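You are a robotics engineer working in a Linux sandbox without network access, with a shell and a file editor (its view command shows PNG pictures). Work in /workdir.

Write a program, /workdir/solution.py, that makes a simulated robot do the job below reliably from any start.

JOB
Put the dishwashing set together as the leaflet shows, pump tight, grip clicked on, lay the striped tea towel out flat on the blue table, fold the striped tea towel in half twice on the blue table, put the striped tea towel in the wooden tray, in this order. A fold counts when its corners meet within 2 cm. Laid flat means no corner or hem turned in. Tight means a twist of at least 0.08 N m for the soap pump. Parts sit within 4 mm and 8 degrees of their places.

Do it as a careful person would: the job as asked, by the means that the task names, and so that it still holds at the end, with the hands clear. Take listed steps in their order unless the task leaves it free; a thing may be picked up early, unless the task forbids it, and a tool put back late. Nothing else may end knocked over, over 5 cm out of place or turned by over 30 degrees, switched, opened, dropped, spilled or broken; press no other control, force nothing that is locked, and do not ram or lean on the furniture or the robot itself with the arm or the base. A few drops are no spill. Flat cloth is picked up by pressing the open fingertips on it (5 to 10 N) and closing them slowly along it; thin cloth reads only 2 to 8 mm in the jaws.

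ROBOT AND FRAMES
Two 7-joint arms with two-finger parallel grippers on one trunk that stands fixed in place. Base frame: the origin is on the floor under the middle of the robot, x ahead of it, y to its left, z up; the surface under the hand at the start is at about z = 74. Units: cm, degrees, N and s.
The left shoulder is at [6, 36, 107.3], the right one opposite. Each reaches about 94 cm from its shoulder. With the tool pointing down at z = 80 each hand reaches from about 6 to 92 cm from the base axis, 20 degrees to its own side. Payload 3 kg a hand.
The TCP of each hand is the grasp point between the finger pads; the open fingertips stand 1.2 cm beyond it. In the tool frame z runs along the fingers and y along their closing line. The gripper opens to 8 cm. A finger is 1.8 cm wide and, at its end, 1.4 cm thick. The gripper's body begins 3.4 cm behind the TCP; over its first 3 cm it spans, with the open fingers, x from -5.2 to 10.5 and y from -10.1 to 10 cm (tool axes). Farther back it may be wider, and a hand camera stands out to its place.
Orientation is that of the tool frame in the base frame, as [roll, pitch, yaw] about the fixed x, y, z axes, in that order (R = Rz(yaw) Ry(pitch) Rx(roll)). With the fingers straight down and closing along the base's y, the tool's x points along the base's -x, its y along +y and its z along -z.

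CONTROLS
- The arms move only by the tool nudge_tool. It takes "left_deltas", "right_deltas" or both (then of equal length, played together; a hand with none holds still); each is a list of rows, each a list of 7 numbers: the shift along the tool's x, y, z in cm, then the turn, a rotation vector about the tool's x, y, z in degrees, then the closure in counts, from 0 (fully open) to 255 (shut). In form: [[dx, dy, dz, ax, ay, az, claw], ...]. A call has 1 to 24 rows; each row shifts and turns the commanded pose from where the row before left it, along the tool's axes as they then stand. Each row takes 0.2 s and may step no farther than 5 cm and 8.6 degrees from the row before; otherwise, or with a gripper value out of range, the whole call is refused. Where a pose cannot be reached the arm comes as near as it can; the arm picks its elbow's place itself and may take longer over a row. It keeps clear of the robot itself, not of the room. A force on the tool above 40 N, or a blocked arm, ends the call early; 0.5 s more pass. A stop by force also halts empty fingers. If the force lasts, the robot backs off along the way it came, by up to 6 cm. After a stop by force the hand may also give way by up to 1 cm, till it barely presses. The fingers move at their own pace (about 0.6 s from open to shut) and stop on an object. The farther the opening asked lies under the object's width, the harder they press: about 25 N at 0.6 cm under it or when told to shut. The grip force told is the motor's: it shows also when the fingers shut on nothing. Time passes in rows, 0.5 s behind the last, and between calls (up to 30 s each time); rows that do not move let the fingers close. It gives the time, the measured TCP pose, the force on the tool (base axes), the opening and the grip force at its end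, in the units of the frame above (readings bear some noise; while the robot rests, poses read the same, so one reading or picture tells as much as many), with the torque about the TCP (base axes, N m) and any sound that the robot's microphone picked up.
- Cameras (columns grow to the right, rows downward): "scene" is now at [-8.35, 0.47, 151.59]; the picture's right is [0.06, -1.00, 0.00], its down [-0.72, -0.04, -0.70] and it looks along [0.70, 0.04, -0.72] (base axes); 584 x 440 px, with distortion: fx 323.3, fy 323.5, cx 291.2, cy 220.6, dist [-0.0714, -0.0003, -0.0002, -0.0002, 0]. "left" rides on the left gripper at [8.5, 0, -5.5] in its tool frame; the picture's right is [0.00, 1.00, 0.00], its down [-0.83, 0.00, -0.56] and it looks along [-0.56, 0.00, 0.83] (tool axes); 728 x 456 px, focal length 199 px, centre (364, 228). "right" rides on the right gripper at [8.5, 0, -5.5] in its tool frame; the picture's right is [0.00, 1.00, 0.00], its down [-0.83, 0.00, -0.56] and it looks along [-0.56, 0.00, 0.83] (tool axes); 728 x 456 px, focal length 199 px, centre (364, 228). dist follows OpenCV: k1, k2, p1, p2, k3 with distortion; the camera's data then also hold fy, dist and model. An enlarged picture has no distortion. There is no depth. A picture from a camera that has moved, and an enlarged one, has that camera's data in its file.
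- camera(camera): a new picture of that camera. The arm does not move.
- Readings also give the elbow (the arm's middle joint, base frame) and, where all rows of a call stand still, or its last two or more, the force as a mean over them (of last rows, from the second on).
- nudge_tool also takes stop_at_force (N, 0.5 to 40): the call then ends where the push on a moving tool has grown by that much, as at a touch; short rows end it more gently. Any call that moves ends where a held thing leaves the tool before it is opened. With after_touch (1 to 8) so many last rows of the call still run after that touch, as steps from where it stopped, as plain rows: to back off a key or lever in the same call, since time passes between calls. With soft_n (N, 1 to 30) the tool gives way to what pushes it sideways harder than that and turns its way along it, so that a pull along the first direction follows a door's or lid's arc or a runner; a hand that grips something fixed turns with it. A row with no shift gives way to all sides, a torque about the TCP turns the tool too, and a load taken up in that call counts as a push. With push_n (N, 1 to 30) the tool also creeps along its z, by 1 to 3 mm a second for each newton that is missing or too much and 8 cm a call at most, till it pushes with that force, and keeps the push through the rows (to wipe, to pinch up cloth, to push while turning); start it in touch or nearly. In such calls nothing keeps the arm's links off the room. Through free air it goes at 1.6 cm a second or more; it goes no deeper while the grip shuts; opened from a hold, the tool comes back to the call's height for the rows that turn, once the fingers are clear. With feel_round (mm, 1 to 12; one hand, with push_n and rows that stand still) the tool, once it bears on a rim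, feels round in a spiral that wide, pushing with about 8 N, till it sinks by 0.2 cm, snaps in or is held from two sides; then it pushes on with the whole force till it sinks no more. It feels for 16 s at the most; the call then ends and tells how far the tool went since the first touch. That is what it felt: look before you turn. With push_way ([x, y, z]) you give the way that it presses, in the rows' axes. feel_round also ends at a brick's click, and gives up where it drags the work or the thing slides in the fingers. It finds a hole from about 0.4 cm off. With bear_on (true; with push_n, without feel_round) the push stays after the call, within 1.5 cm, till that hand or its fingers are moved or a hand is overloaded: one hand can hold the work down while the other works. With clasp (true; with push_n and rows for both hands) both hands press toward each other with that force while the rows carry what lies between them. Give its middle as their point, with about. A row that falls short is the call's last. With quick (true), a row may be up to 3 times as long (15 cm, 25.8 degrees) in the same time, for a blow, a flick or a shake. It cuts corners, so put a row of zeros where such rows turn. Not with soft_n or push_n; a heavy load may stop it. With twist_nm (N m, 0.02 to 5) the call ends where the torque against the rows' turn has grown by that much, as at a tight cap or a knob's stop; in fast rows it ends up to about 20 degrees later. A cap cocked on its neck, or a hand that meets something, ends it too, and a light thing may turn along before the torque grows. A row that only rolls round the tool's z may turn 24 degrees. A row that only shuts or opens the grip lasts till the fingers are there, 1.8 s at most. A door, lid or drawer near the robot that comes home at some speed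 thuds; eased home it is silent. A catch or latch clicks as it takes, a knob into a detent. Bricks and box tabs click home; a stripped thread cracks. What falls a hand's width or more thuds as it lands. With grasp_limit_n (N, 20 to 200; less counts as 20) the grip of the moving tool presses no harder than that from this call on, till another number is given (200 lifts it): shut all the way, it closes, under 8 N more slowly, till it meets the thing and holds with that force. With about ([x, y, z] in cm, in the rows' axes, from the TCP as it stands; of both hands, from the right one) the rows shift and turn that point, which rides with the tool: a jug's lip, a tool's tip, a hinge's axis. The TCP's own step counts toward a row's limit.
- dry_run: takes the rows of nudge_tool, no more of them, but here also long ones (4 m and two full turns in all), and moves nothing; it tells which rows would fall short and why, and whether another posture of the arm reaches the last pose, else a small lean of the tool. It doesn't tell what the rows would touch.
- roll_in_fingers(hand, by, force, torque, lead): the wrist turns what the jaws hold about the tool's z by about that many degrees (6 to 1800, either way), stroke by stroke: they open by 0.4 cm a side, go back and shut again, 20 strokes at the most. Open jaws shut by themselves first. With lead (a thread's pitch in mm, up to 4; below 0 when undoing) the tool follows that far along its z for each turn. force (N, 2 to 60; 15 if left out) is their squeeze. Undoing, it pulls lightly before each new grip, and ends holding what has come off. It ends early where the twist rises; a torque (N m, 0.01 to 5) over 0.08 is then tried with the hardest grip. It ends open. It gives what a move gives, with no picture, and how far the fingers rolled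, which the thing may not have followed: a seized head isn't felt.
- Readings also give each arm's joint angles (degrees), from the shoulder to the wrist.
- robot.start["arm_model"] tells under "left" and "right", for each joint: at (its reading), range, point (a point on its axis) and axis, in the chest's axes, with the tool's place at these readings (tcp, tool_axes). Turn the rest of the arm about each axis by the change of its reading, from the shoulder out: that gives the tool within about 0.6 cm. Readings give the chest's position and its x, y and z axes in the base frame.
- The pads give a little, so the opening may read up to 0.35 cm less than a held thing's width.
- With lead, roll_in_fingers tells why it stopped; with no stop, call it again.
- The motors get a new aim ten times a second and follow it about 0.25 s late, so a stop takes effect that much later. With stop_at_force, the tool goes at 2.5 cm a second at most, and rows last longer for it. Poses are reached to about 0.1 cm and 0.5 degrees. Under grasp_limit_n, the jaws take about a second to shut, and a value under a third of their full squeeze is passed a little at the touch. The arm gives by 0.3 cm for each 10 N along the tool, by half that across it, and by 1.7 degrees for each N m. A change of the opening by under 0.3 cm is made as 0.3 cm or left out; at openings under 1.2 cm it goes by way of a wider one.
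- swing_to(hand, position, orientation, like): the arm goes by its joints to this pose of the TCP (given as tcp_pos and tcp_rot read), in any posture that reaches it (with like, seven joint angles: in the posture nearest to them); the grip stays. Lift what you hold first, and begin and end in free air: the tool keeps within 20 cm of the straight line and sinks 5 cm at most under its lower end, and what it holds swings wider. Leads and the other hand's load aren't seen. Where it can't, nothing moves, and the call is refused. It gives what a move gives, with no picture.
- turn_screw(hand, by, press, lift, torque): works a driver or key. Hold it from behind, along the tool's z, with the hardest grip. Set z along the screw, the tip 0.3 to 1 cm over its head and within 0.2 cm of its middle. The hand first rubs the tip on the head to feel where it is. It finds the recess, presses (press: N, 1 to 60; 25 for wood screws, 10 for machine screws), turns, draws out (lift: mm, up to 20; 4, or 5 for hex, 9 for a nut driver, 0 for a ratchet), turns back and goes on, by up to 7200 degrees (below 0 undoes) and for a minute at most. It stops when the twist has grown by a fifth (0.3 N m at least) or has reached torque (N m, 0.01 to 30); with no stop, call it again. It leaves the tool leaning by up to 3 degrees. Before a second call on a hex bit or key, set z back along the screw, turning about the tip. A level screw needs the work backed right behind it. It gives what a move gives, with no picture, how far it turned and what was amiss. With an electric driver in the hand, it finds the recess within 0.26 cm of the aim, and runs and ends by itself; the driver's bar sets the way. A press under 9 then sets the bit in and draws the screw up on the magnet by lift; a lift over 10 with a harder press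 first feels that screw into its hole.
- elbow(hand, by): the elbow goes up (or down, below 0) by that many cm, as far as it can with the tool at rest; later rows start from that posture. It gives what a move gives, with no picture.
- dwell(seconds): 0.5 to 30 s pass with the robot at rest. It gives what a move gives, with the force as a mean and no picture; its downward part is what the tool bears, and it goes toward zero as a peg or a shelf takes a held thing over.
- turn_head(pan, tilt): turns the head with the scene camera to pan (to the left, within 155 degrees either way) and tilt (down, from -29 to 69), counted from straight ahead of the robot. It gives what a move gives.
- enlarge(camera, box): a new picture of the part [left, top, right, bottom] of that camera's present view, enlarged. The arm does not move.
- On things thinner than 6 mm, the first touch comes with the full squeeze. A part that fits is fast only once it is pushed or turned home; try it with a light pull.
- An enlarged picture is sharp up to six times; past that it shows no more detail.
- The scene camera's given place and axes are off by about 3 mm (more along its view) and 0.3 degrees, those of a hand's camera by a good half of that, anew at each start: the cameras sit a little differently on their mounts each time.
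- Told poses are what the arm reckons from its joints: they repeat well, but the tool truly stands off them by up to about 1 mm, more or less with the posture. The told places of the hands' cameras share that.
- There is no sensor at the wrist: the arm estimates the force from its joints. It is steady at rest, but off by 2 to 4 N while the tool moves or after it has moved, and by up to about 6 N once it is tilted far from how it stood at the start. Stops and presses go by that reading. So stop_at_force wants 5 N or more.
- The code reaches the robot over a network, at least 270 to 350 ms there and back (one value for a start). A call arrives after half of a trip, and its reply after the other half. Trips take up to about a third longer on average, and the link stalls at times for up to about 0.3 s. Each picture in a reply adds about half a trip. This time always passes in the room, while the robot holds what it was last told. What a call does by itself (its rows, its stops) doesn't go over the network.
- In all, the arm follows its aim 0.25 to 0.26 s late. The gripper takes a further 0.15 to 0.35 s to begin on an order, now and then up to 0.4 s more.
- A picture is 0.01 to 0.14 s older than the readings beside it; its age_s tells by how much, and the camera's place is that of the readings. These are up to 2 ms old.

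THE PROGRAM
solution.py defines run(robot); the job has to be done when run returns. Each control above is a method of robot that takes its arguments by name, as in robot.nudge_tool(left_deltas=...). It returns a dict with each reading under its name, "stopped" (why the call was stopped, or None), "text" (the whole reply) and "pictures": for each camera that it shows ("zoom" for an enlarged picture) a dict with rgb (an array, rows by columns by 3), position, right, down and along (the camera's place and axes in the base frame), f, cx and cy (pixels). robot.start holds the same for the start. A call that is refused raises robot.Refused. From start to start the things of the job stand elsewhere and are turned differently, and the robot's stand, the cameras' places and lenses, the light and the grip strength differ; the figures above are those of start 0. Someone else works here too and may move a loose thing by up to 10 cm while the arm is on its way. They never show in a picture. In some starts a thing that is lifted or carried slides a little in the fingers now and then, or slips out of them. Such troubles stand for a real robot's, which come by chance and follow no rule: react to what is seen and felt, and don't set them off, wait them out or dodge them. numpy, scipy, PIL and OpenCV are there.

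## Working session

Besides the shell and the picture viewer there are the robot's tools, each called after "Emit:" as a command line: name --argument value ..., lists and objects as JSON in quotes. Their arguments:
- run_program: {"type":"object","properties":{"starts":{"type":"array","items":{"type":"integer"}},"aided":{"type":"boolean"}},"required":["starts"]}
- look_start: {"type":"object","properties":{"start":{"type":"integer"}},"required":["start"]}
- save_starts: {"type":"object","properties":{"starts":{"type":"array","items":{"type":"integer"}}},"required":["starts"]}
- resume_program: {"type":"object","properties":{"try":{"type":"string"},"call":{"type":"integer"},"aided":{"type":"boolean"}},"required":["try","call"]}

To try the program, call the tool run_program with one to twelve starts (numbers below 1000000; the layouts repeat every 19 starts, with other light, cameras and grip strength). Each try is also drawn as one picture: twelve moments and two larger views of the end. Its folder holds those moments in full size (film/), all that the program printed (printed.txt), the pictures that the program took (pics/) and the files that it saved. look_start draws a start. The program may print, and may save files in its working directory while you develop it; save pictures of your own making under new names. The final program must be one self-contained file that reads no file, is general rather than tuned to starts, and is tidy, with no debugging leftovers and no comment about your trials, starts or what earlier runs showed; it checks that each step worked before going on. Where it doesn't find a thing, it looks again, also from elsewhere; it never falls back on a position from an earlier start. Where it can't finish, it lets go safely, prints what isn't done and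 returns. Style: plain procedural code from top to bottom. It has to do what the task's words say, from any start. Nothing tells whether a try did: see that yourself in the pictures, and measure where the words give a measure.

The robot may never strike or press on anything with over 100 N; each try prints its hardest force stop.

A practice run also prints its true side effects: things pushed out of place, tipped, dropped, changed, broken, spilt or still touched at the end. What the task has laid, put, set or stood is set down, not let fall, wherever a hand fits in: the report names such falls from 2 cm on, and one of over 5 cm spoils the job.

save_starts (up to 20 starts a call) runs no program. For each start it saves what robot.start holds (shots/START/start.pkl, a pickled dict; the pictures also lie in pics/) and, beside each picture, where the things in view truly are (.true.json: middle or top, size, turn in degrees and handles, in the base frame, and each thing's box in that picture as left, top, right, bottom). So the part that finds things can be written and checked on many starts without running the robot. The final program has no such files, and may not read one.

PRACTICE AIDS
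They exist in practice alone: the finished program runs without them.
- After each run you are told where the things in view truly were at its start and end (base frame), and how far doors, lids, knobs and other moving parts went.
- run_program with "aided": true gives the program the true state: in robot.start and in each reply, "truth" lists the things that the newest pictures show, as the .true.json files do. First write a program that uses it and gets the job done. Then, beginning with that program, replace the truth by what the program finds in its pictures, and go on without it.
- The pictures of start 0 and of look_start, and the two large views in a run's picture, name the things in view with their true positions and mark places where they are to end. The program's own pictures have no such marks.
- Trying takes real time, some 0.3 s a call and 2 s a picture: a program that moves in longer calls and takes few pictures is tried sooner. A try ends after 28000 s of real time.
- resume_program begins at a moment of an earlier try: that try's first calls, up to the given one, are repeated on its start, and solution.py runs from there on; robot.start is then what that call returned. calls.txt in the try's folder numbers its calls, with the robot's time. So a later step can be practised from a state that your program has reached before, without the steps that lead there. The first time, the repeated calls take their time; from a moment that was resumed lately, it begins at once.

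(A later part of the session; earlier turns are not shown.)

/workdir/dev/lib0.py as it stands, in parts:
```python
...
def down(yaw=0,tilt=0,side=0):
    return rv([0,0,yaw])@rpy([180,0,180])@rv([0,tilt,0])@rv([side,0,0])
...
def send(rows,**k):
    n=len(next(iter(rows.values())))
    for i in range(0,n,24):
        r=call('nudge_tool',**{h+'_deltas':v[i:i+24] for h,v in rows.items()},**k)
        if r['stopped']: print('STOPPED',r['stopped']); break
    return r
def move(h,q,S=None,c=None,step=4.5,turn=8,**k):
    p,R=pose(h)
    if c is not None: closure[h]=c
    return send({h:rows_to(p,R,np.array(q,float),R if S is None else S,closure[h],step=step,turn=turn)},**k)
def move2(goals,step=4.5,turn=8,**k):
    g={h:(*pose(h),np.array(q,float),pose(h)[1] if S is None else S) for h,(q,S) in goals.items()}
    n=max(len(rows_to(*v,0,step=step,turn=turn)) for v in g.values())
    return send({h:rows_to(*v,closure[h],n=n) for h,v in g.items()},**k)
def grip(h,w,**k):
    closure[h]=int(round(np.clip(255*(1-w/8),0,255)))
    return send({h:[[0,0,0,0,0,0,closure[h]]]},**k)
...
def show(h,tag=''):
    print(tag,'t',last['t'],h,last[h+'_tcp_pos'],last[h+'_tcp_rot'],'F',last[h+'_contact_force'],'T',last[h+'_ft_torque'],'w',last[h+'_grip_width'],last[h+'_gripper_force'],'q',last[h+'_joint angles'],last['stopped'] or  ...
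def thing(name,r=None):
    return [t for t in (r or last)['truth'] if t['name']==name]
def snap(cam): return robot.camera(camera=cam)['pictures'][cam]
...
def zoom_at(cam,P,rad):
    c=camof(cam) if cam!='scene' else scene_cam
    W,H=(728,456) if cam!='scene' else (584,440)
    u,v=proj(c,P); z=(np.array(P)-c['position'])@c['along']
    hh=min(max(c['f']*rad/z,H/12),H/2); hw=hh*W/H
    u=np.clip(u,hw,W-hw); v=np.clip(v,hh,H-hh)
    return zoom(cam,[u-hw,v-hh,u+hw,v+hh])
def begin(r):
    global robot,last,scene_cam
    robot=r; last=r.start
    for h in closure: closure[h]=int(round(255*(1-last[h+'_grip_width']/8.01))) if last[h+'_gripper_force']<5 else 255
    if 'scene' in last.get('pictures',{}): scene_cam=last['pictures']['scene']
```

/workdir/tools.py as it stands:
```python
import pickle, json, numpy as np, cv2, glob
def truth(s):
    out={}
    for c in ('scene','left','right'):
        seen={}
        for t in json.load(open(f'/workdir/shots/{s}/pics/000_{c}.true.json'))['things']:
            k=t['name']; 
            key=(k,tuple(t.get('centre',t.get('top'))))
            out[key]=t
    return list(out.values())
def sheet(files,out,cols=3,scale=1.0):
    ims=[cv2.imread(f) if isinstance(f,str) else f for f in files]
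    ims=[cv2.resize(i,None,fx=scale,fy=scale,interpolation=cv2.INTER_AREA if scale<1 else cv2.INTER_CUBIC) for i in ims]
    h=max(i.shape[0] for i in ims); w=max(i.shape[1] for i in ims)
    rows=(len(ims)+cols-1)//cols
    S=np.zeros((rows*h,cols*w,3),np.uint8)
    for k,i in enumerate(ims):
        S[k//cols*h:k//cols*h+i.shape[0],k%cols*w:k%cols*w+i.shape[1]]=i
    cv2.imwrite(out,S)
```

View /workdir/v.png

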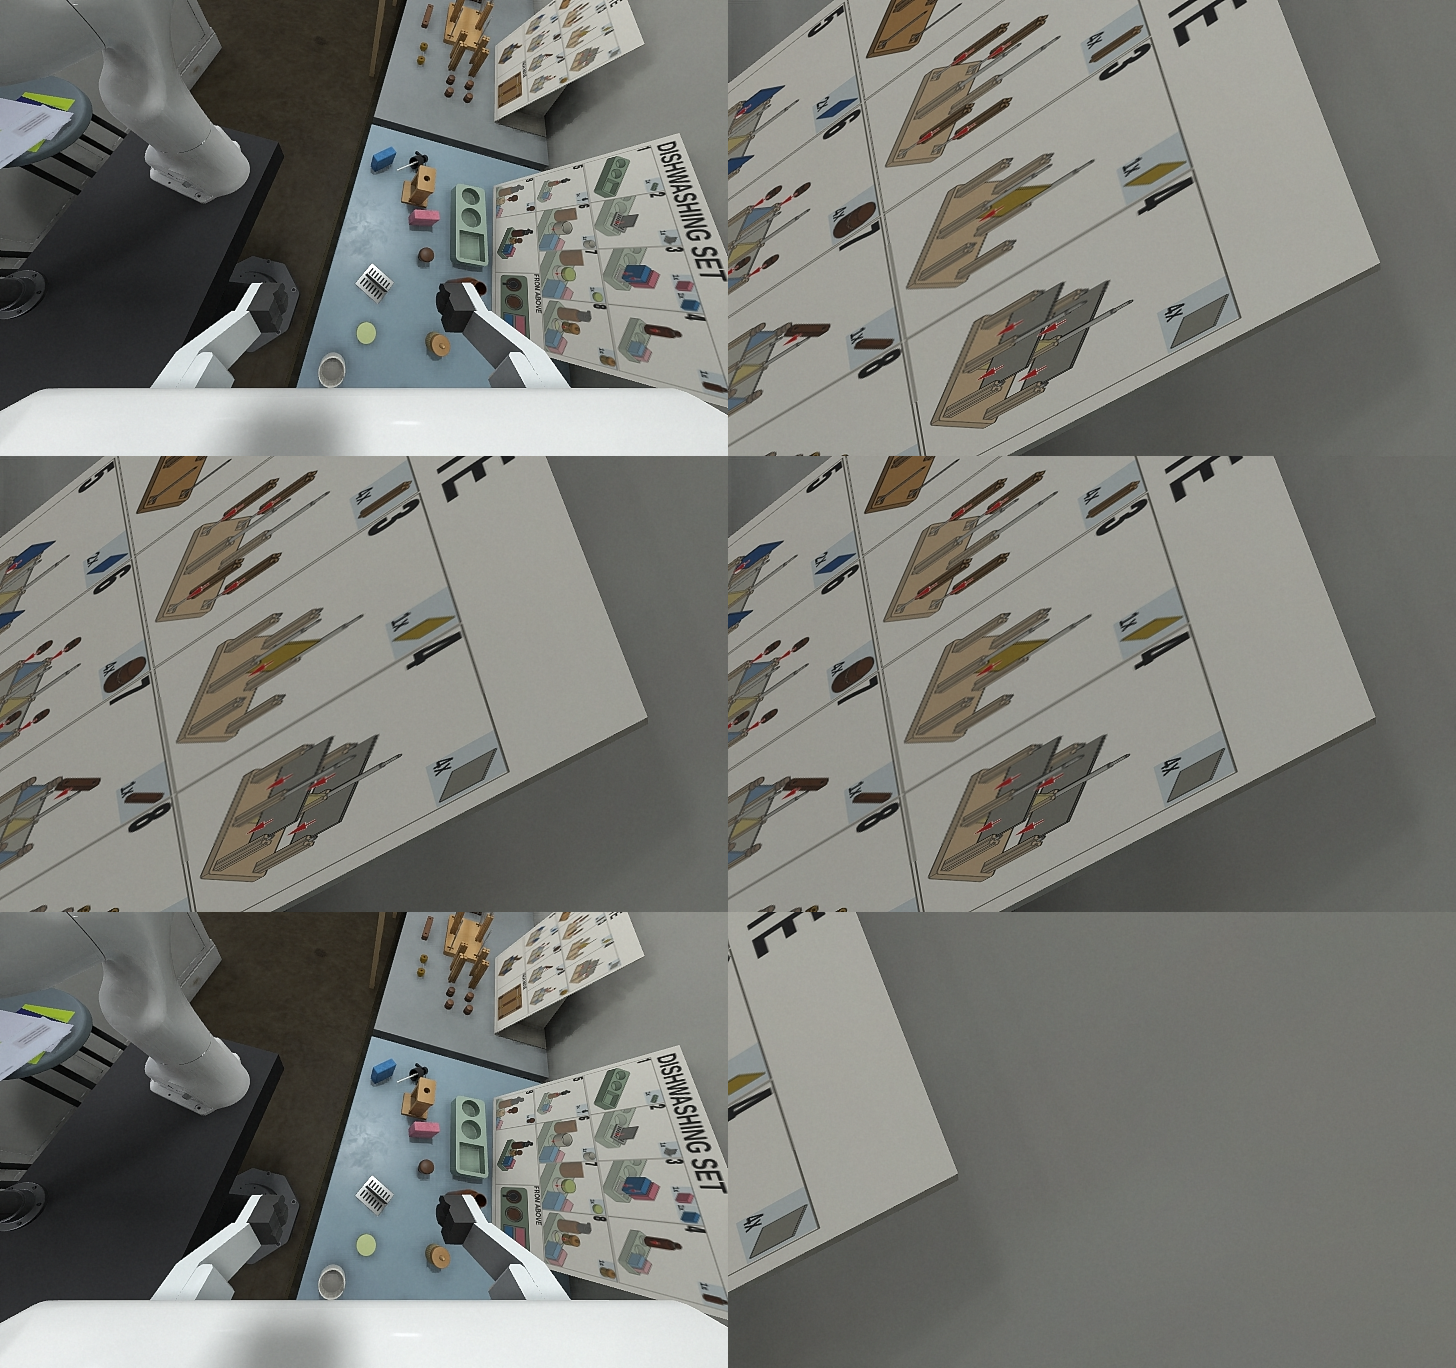

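View /workdir/runs/003_start0/film.png

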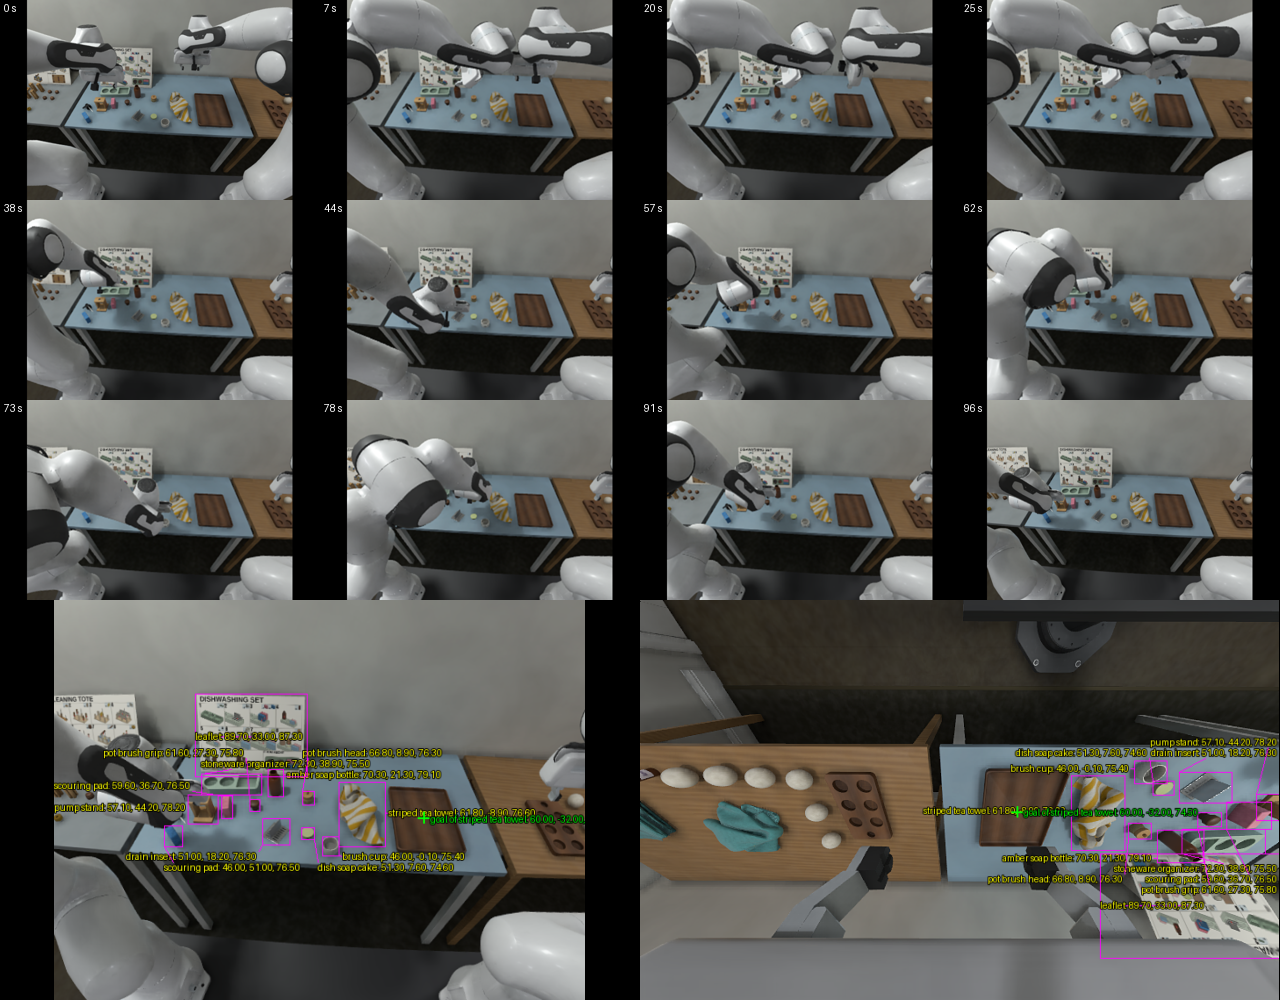

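```bash
cd /workdir; python3 -c "
from tools import *
d='runs/003_start0/pics/'
sheet([d+'%03d_zoom.png'%i for i in (25,28,30,33,35,38,45,48,50,53,55,58)],'v.png',3,.8)
sheet([d+'%03d_zoom.png'%i for i in (60,63,65,68,70,73,75,77)],'v2.png',2,1)
"
```

```text
(no output)
```

View /workdir/v.png

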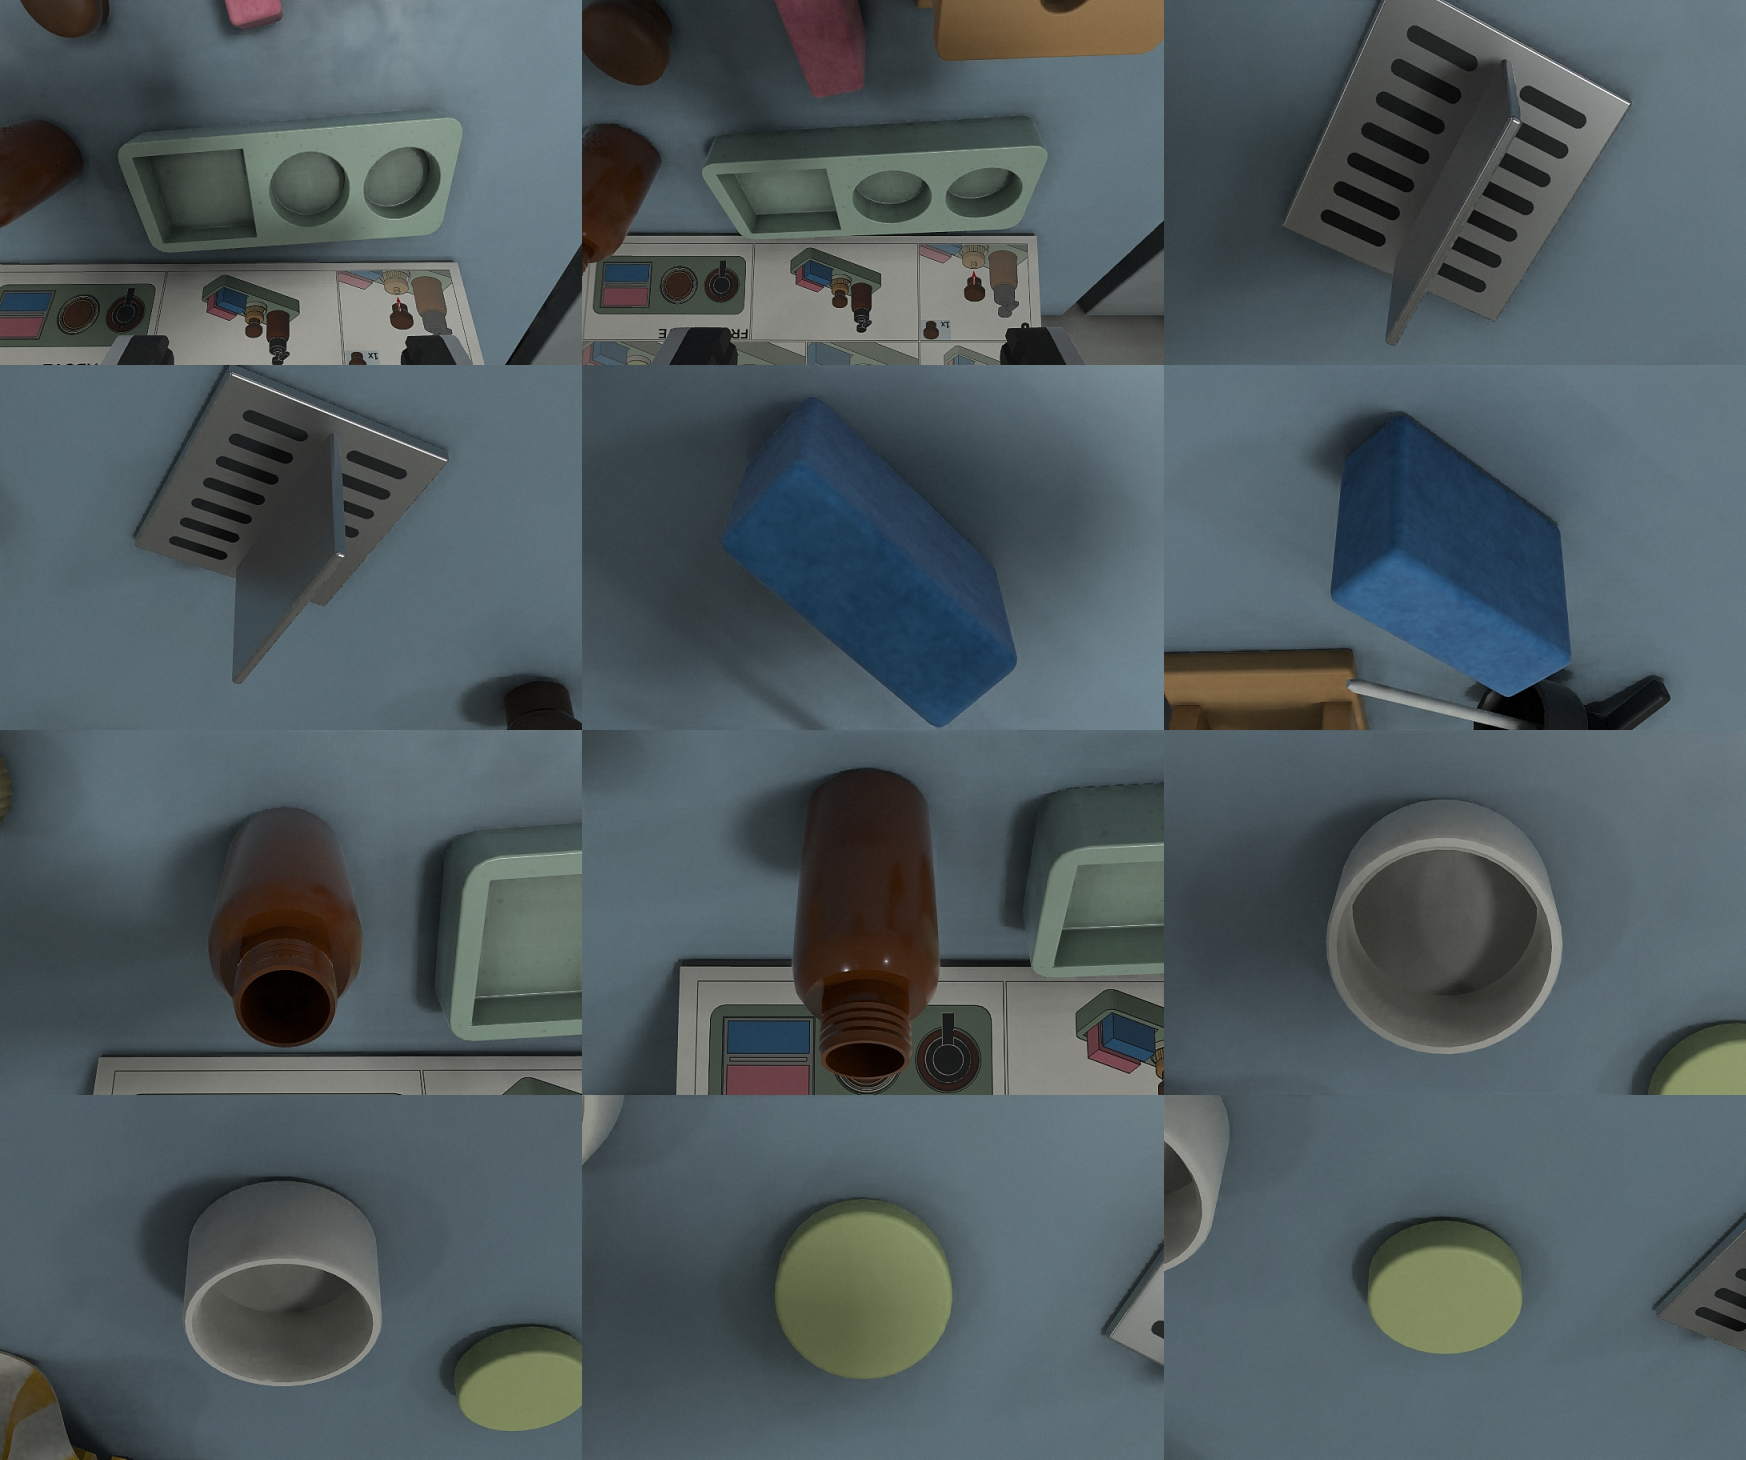

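View /workdir/v2.png

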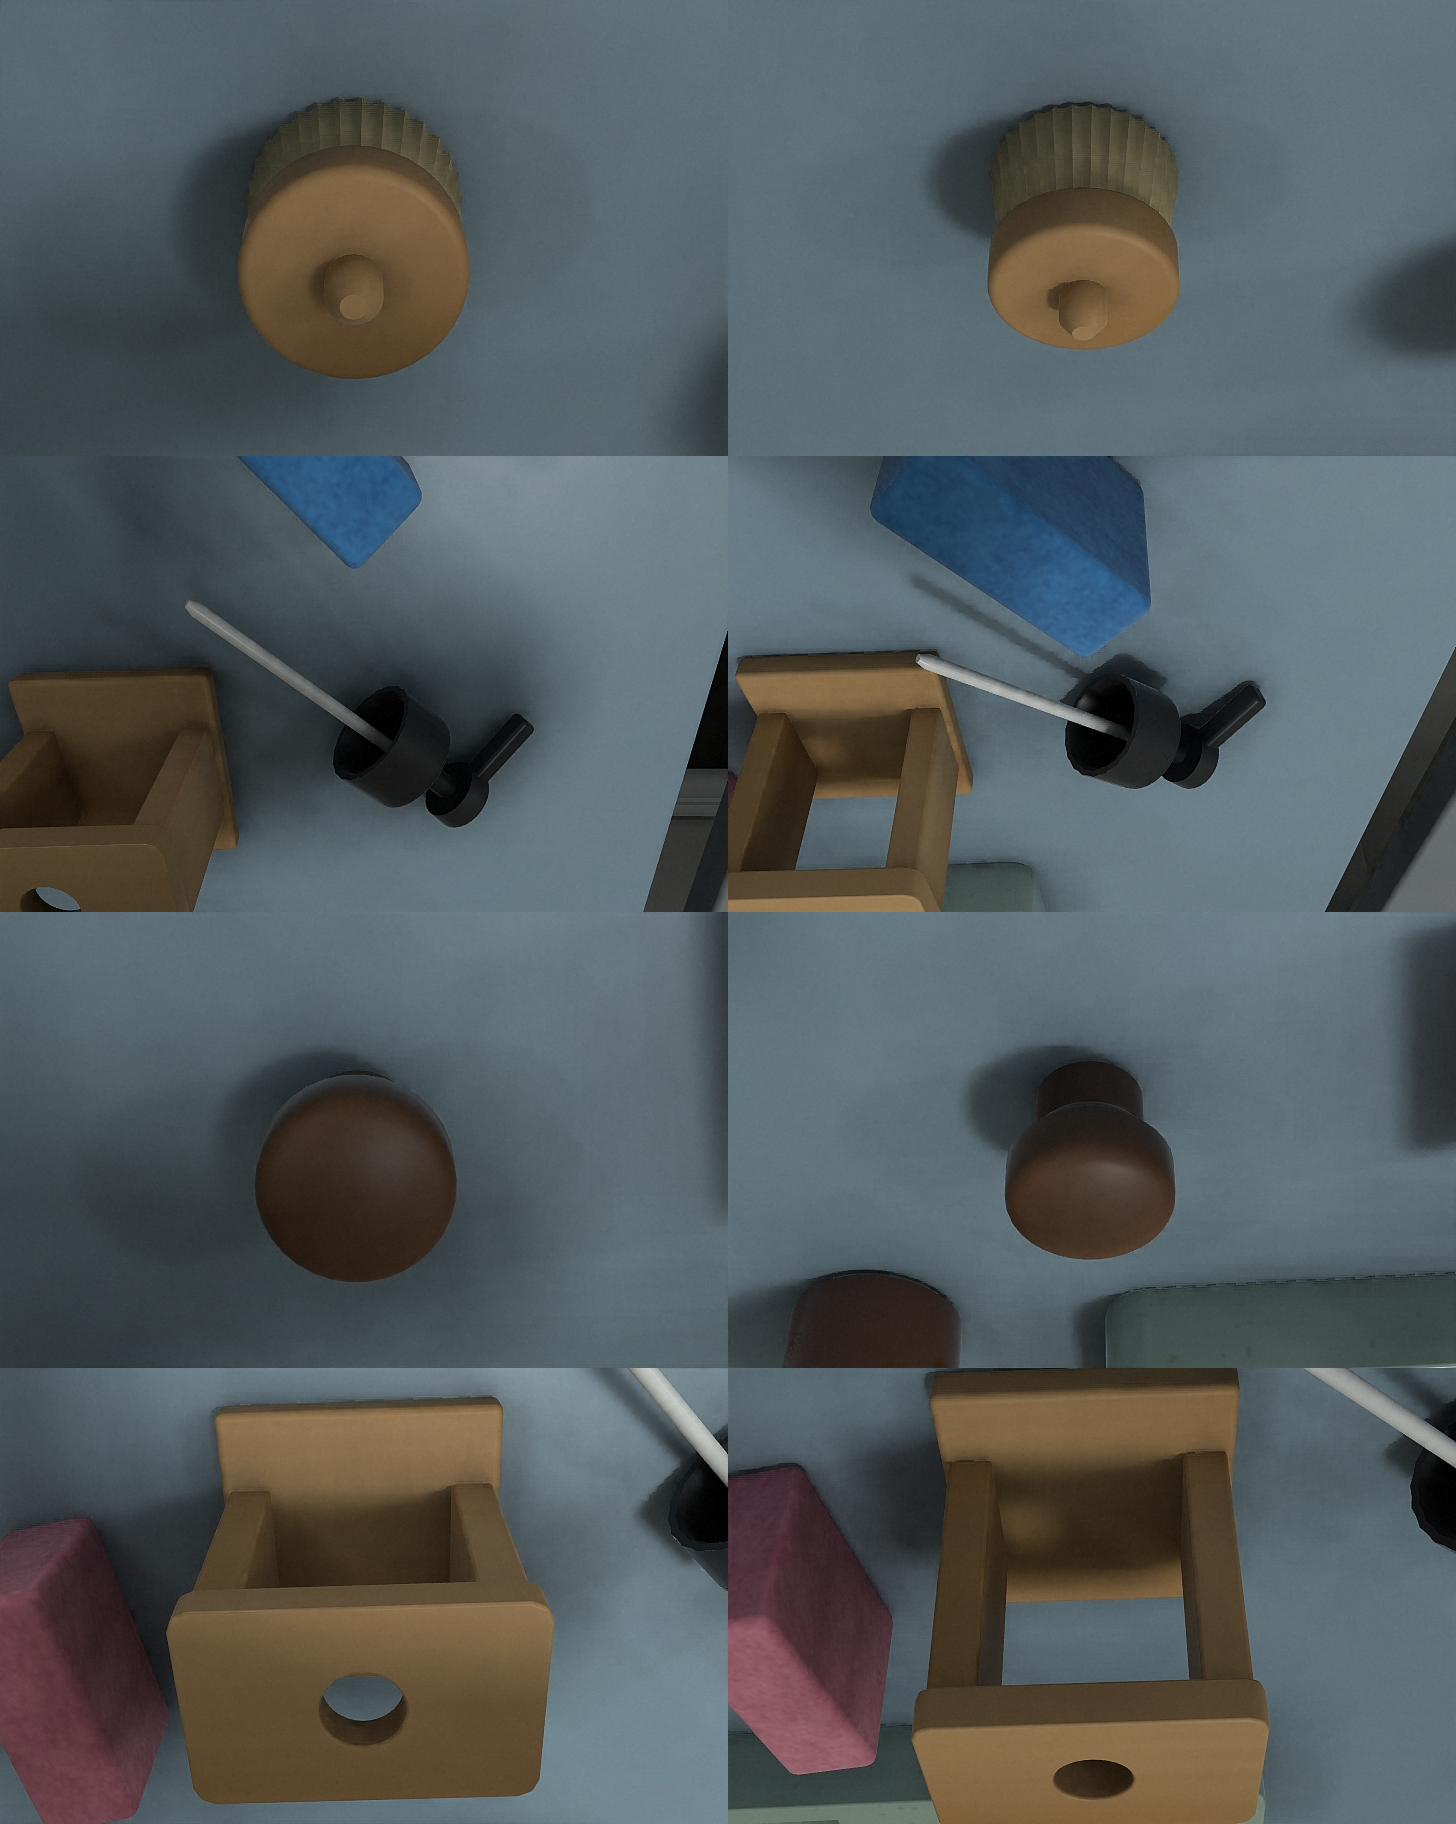

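```bash
cd /workdir; cat > dev/e2.py <<'E'
def tow():
    t=thing('striped tea towel')
    if t: print('TOWEL',{k:v for k,v in t[0].items() if k in('own_corners','lies_open','top_z','centre')})
    return np.array(t[0]['own_corners']) if t else None
def run(r):
    begin(r)
    C=tow()
    move2({'left':([35,55,110],down(0)),'right':([40,-12,92],down(0))})
    zoom_at('scene',[40,-12,98],17)
    move('right',[40,-12,92],down(90)); zoom_at('scene',[40,-12,98],17)
    move('right',[55,-12,100],down(0)); zoom_at('right',[60,-10,76],19)
    c=C[3]
    grip('right',4)
    move('right',[c[0]+1,c[1]+1.5,82],down(0))
    move('right',[c[0]+1,c[1]+1.5,74.5],stop_at_force=6); show('right','touch')
    send({'right':[[0,0,0,0,0,0,int(k)] for k in np.linspace(140,255,6)]},push_n=7); closure['right']=255; show('right','pinch')
    snap('right')
    move('right',[c[0]+1,c[1]+4,95]); show('right'); zoom_at('scene',[55,-12,85],22); tow()
    move('right',[50,-12,130]); show('right'); snap('scene'); tow()
    move('left',[45,25,105],down(-90,-60)); show('left'); snap('left'); tow()
E
cat dev/lib0.py dev/e2.py > solution.py
```

```text
(no output)
```

Emit:
run_program --starts '[0]' --aided true

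```text
start 0: the program ran to its end; ended at 33 s after 17 calls; force stops 0; side effects: none; picture: runs/004_start0/film.png
truly, at the start (base frame, cm): stoneware organizer middle [72.3, 38.9, 75.5], turned -86.0 degrees; drain insert middle [51.0, 18.2, 76.3], turned 153.0 degrees; scouring pad middle [46.0, 51.0, 76.5], turned -134.0 degrees; scouring pad middle [59.6, 36.7, 76.5], turned 12.0 degrees; amber soap bottle middle [70.3, 21.3, 79.1], turned 14.0 degrees; brush cup middle [46.0, -0.1, 75.4], turned 93.0 degrees; dish soap cake middle [51.3, 7.6, 74.6], turned 22.0 degrees; pot brush head middle [66.8, 8.9, 76.3], turned 142.0 degrees; soap pump middle [53.5, 52.7, 76.2], turned 91.0 degrees; pot brush grip middle [61.6, 27.3, 75.8], turned 153.0 degrees; striped tea towel middle [61.8, -8.9, 76.6], its own corners [[64.7, -10.4, 74.1], [75.6, -5.8, 75.5], [60.9, -2.7, 77.4], [51.1, -17.7, 74.1]], 18% lying open; blue table top [69.9, 5.0, 74.0], turned -90.0 degrees; tray top [60.0, -32.0, 74.5], turned -90.0 degrees; pump stand middle [57.1, 44.2, 78.2], turned -88.0 degrees; wooden tray middle [60.0, -32.0, 75.1], turned -90.0 degrees
truly, at the end (base frame, cm): stoneware organizer middle [72.3, 38.9, 75.5], turned -86.0 degrees; drain insert middle [51.0, 18.2, 76.3], turned 153.0 degrees; scouring pad middle [46.0, 51.0, 76.5], turned -134.0 degrees; scouring pad middle [59.6, 36.7, 76.5], turned 12.0 degrees; amber soap bottle middle [70.3, 21.3, 79.1], turned 14.0 degrees; brush cup middle [46.0, -0.1, 75.4], turned 93.0 degrees; dish soap cake middle [51.3, 7.6, 74.6], turned 22.0 degrees; pot brush head middle [66.8, 8.9, 76.3], turned 142.0 degrees; soap pump middle [53.5, 52.7, 76.2], turned 91.0 degrees; pot brush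 grip middle [61.6, 27.3, 75.8], turned 153.0 degrees; striped tea towel middle [61.3, -10.1, 76.3], its own corners [[64.7, -10.5, 74.1], [75.7, -5.9, 75.5], [59.2, -4.8, 77.2], [51.3, -19.5, 74.1]], 20% lying open; blue table top [69.9, 5.0, 74.0], turned -90.0 degrees; tray top [60.0, -32.0, 74.5], turned -90.0 degrees; pump stand middle [57.1, 44.2, 78.2], turned -88.0 degrees
TOWEL {'centre': [61.8, -8.9, 76.6], 'top_z': 81.6, 'own_corners': [[64.7, -10.4, 74.1], [75.6, -5.8, 75.5], [60.9, -2.7, 77.4], [51.1, -17.7, 74.1]], 'lies_open': 0.18}
STOPPED stopped in row 2 (right hand): the force on the tool changed by as much as was asked; the commanded pose now lies on the row's line, as far along as the tool got
touch t 17.5 right [52.08, -16.2, 75.59] [179.8, 0.2, -179.7] F [-1.1, 0.7, 2.1] T [0.06, -0.06, -0.06] w 4.0 0.0 q [21.1, 29.3, 1.7, 134.6, -2.8, 15.9, 25.0] stopped in row 2 (right hand): the force on the tool changed by as much as was asked; the commanded pose now lies on the row's line, as far along as the tool got []
pinch t 22.2 right [52.14, -16.15, 75.53] [179.7, 0.2, 180.0] F [-0.1, 0.7, 5.3] T [0.09, 0.12, 0.02] w 0.0 16.1 q [21.0, 29.5, 1.8, 134.4, -2.6, 15.8, 25.0]  []
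 t 24.7 right [52.04, -13.67, 94.7] [179.9, 0.2, 180.0] F [-0.5, -0.5, -0.1] T [0.08, 0.07, -0.15] w 0.0 15.7 q [21.8, 3.9, 4.0, 133.9, -0.3, 42.0, 26.1]  []
TOWEL {'centre': [61.3, -10.1, 76.3], 'top_z': 80.6, 'own_corners': [[64.7, -10.5, 74.1], [75.7, -5.9, 75.5], [59.2, -4.8, 77.2], [51.3, -19.5, 74.1]], 'lies_open': 0.2}
 t 27.7 right [50.01, -12.02, 130.0] [179.8, 0.3, 180.0] F [0.0, -0.1, -0.5] T [-0.04, 0.09, -0.07] w 0.0 16.1 q [21.7, -8.7, 6.1, 94.7, 1.0, 93.6, 27.8]  []
TOWEL {'centre': [61.3, -10.1, 76.3], 'top_z': 80.6, 'own_corners': [[64.7, -10.5, 74.1], [75.7, -5.9, 75.5], [59.2, -4.8, 77.2], [51.3, -19.5, 74.1]], 'lies_open': 0.2}
 t 32.0 left [44.98, 25.0, 105.0] [179.7, 60.2, 89.5] F [-3.0, 1.6, -1.8] T [-0.4, -0.45, 0.06] w 8.01 0.1 q [63.0, -45.5, -66.2, 153.8, 26.7, 47.2, -105.0]  []
TOWEL {'centre': [61.3, -10.1, 76.3], 'top_z': 80.6, 'own_corners': [[64.7, -10.5, 74.1], [75.7, -5.9, 75.5], [59.2, -4.8, 77.2], [51.3, -19.5, 74.1]], 'lies_open': 0.2}
```

```bash
cd /workdir; python3 -c "
from tools import *
sheet(sorted(glob.glob('runs/004_start0/pics/*.png'))[3:],'v.png',2,1)
"
```

```text
(no output)
```

View /workdir/v.png

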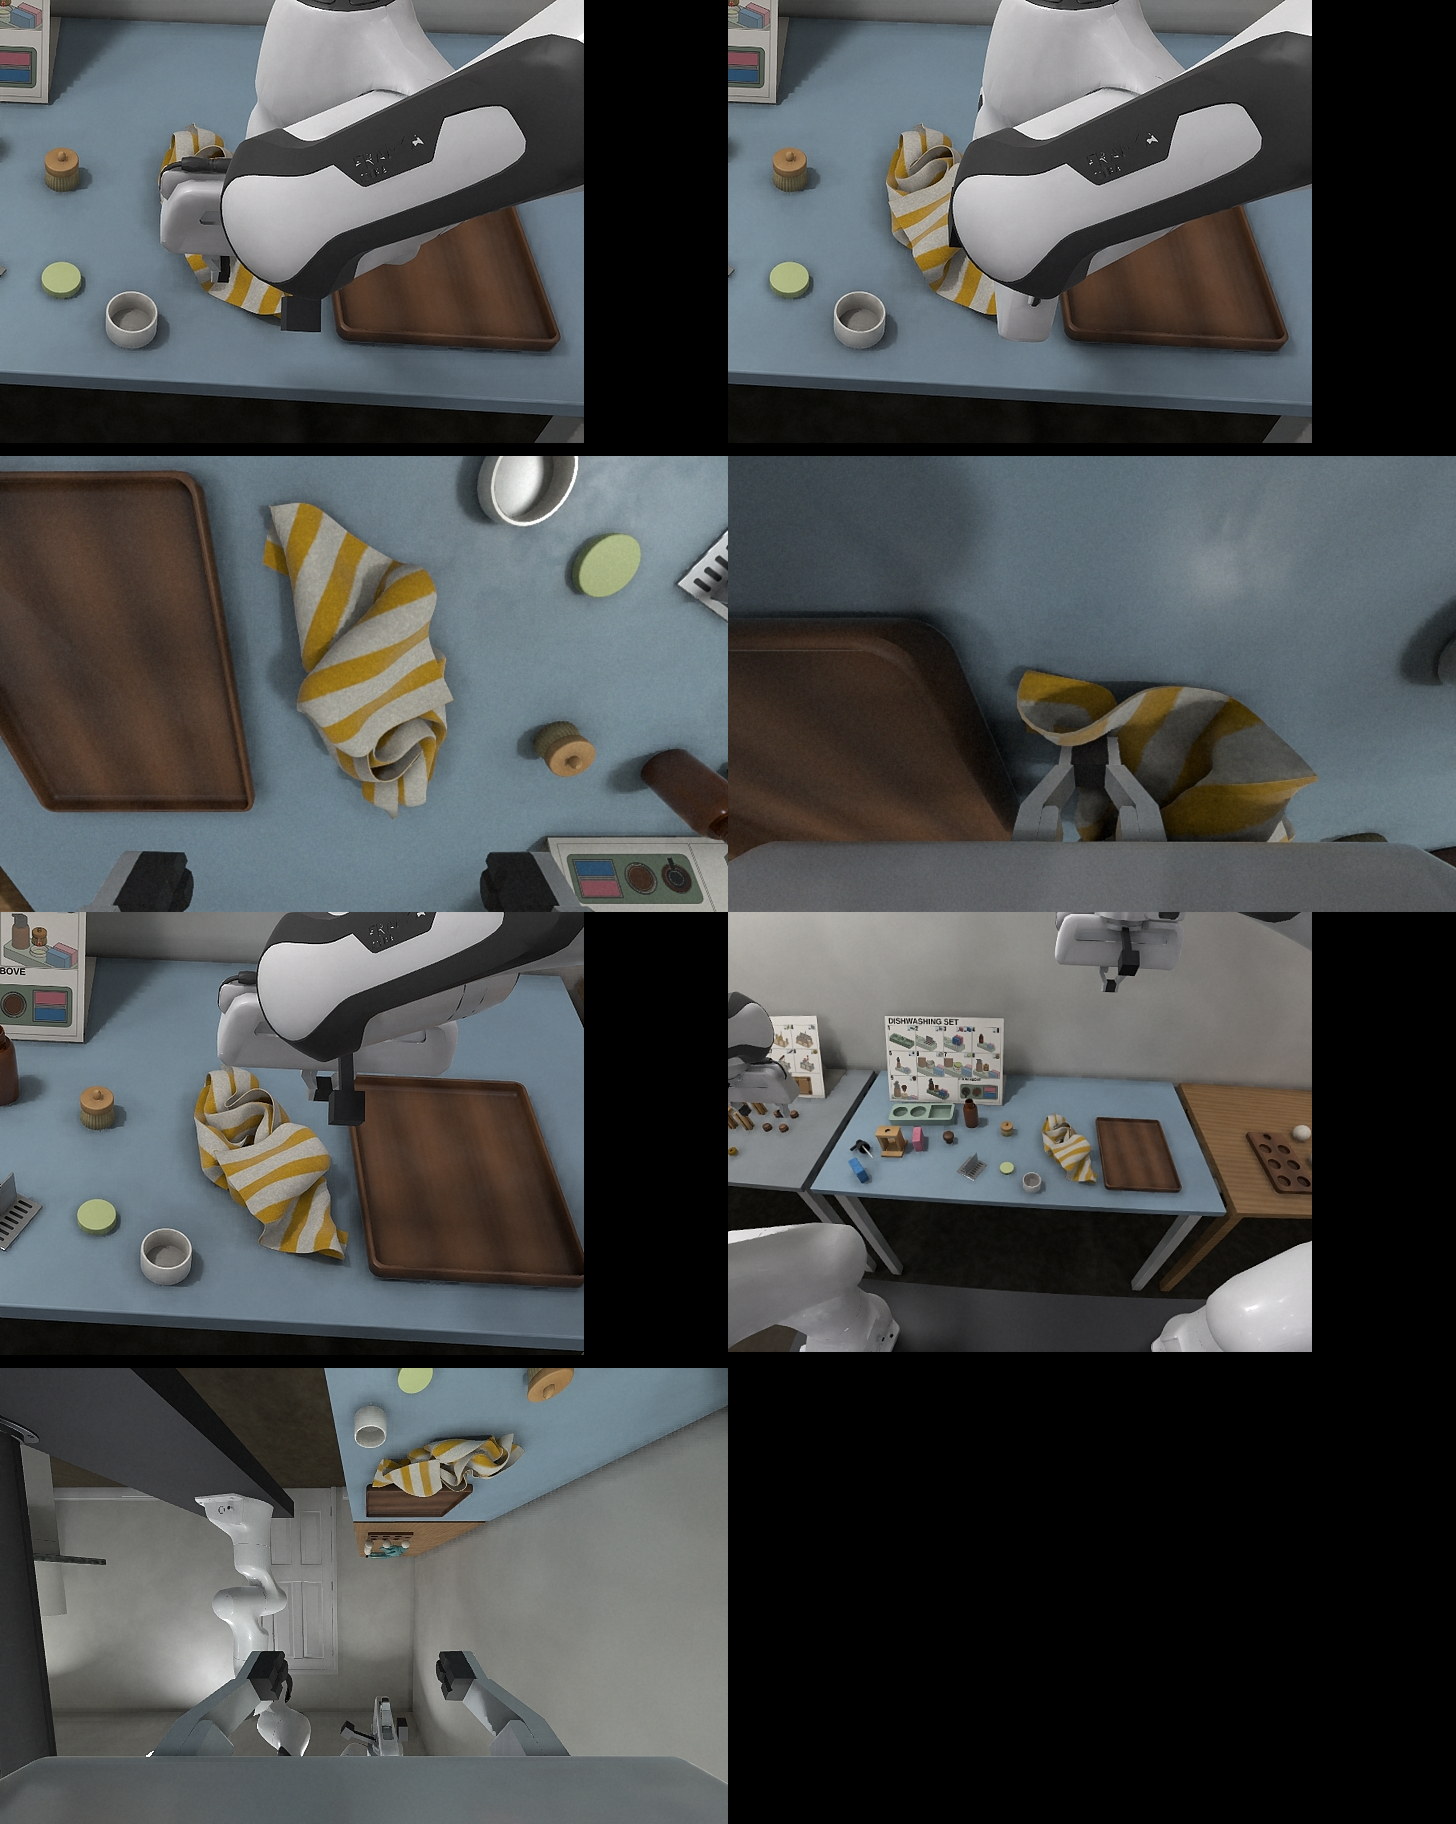

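```bash
cd /workdir; cat > dev/e2.py <<'E'
def tow():
    t=thing('striped tea towel')
    if t: print('TOWEL',[v for k,v in t[0].items() if k in('own_corners','lies_open','top_z','centre')])
    return np.array(t[0]['own_corners']) if t else None
def pinch(h,xy,yaw,w,n,f,z0=84):
    grip(h,w); c0=closure[h]
    move(h,[xy[0],xy[1],z0],down(yaw))
    move(h,[xy[0],xy[1],76.3])
    r=send({h:[[0,0,0,0,0,0,c0]]*5},push_n=f); show(h,'touch')
    send({h:[[0,0,0,0,0,0,int(k)] for k in np.linspace(c0,255,n+1)[1:]]},push_n=f); closure[h]=255; show(h,'pinch')
def run(r):
    begin(r)
    C=tow()
    move2({'left':([48,22,103],down(-90,-75)),'right':([48,-12,103],down(0))})
    zoom_at('left',[48,-12,111],14)
    pinch('right',[53,-13],0,8,16,7)
    snap('right')
    move('right',[53,-13,90]); show('right'); tow()
    move('right',[50,-12,125]); show('right'); snap('scene'); tow()
    snap('left')
E
cat dev/lib0.py dev/e2.py > solution.py
```

```text
(no output)
```

Emit:
run_program --starts '[0]' --aided true

```text
start 0: the program ran to its end; ended at 28 s after 12 calls; force stops 0; side effects: st towel is still touched; picture: runs/005_start0/film.png
truly, at the start (base frame, cm): stoneware organizer middle [72.3, 38.9, 75.5], turned -86.0 degrees; drain insert middle [51.0, 18.2, 76.3], turned 153.0 degrees; scouring pad middle [46.0, 51.0, 76.5], turned -134.0 degrees; scouring pad middle [59.6, 36.7, 76.5], turned 12.0 degrees; amber soap bottle middle [70.3, 21.3, 79.1], turned 14.0 degrees; brush cup middle [46.0, -0.1, 75.4], turned 93.0 degrees; dish soap cake middle [51.3, 7.6, 74.6], turned 22.0 degrees; pot brush head middle [66.8, 8.9, 76.3], turned 142.0 degrees; soap pump middle [53.5, 52.7, 76.2], turned 91.0 degrees; pot brush grip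 middle [61.6, 27.3, 75.8], turned 153.0 degrees; striped tea towel middle [61.8, -8.9, 76.6], its own corners [[64.7, -10.4, 74.1], [75.6, -5.8, 75.5], [60.9, -2.7, 77.4], [51.1, -17.7, 74.1]], 18% lying open; blue table top [69.9, 5.0, 74.0], turned -90.0 degrees; tray top [60.0, -32.0, 74.5], turned -90.0 degrees; pump stand middle [57.1, 44.2, 78.2], turned -88.0 degrees; wooden tray middle [60.0, -32.0, 75.1], turned -90.0 degrees
truly, at the end (base frame, cm): stoneware organizer middle [72.3, 38.9, 75.5], turned -86.0 degrees; drain insert middle [51.0, 18.2, 76.3], turned 153.0 degrees; scouring pad middle [46.0, 51.0, 76.5], turned -134.0 degrees; scouring pad middle [59.6, 36.7, 76.5], turned 12.0 degrees; amber soap bottle middle [70.3, 21.3, 79.1], turned 14.0 degrees; brush cup middle [46.0, -0.1, 75.4], turned 93.0 degrees; dish soap cake middle [51.3, 7.6, 74.6], turned 22.0 degrees; pot brush head middle [66.8, 8.9, 76.3], turned 142.0 degrees; soap pump middle [53.5, 52.7, 76.2], turned 91.0 degrees; pot brush grip middle [61.6, 27.3, 75.8], turned 153.0 degrees; striped tea towel middle [53.1, -11.8, 112.2], its own corners [[50.2, -14.6, 91.4], [57.9, -7.6, 91.7], [50.6, -9.3, 116.2], [45.4, -15.9, 122.9]], 9% lying open; blue table top [69.9, 5.0, 74.0], turned -90.0 degrees; tray top [60.0, -32.0, 74.5], turned -90.0 degrees; pump stand middle [57.1, 44.2, 78.2], turned -88.0 degrees
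TOWEL [[61.8, -8.9, 76.6], 81.6, [[64.7, -10.4, 74.1], [75.6, -5.8, 75.5], [60.9, -2.7, 77.4], [51.1, -17.7, 74.1]], 0.18]
touch t 10.7 right [53.11, -12.98, 75.65] [179.6, 0.1, 180.0] F [-1.1, -0.8, 5.5] T [0.19, 0.03, 0.2] w 7.96 0.0 q [20.1, 31.4, 4.9, 130.1, -7.0, 18.4, 30.9]  []
pinch t 21.1 right [53.09, -12.96, 75.71] [179.8, 0.0, 179.9] F [-1.7, -0.1, 7.4] T [0.01, -0.03, 0.03] w 0.81 24.0 q [20.4, 31.3, 4.7, 129.9, -7.0, 18.9, 31.1]  []
 t 24.0 right [52.92, -12.97, 89.69] [-179.8, -0.1, 179.9] F [-0.8, 0.1, -0.7] T [0.03, 0.09, -0.08] w 0.42 25.0 q [18.1, 11.5, 7.9, 132.7, -2.9, 36.2, 28.3]  []
TOWEL [[60.2, -10.5, 82.3], 92.9, [[64.9, -11.4, 74.1], [74.4, -4.5, 76.5], [55.7, -8.4, 81.1], [48.4, -16.8, 87.6]], 0.14]
 t 26.5 right [49.98, -12.16, 124.92] [-179.8, -0.1, 179.9] F [-1.4, -0.5, -1.2] T [0.05, 0.02, 0.0] w 0.42 24.6 q [18.0, -10.5, 9.4, 104.0, 1.6, 86.6, 27.3]  []
TOWEL [[53.2, -11.5, 112.3], 127.4, [[49.5, -13.6, 91.5], [59.5, -6.3, 92.1], [50.7, -9.3, 116.2], [45.6, -16.0, 122.9]], 0.09]
```

```bash
cd /workdir; python3 -c "
from tools import *
sheet(sorted(glob.glob('runs/005_start0/pics/*.png'))[3:],'v.png',2,1)
"; cat runs/005*/calls.txt
```

```text
1 3.7 s nudge_tool
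2 4.1 s enlarge
3 5.4 s nudge_tool
4 7.4 s nudge_tool
5 8.7 s nudge_tool
6 10.7 s nudge_tool
7 21.1 s nudge_tool
8 21.6 s camera
9 24.0 s nudge_tool
10 26.5 s nudge_tool
11 26.8 s camera
12 27.4 s camera
```

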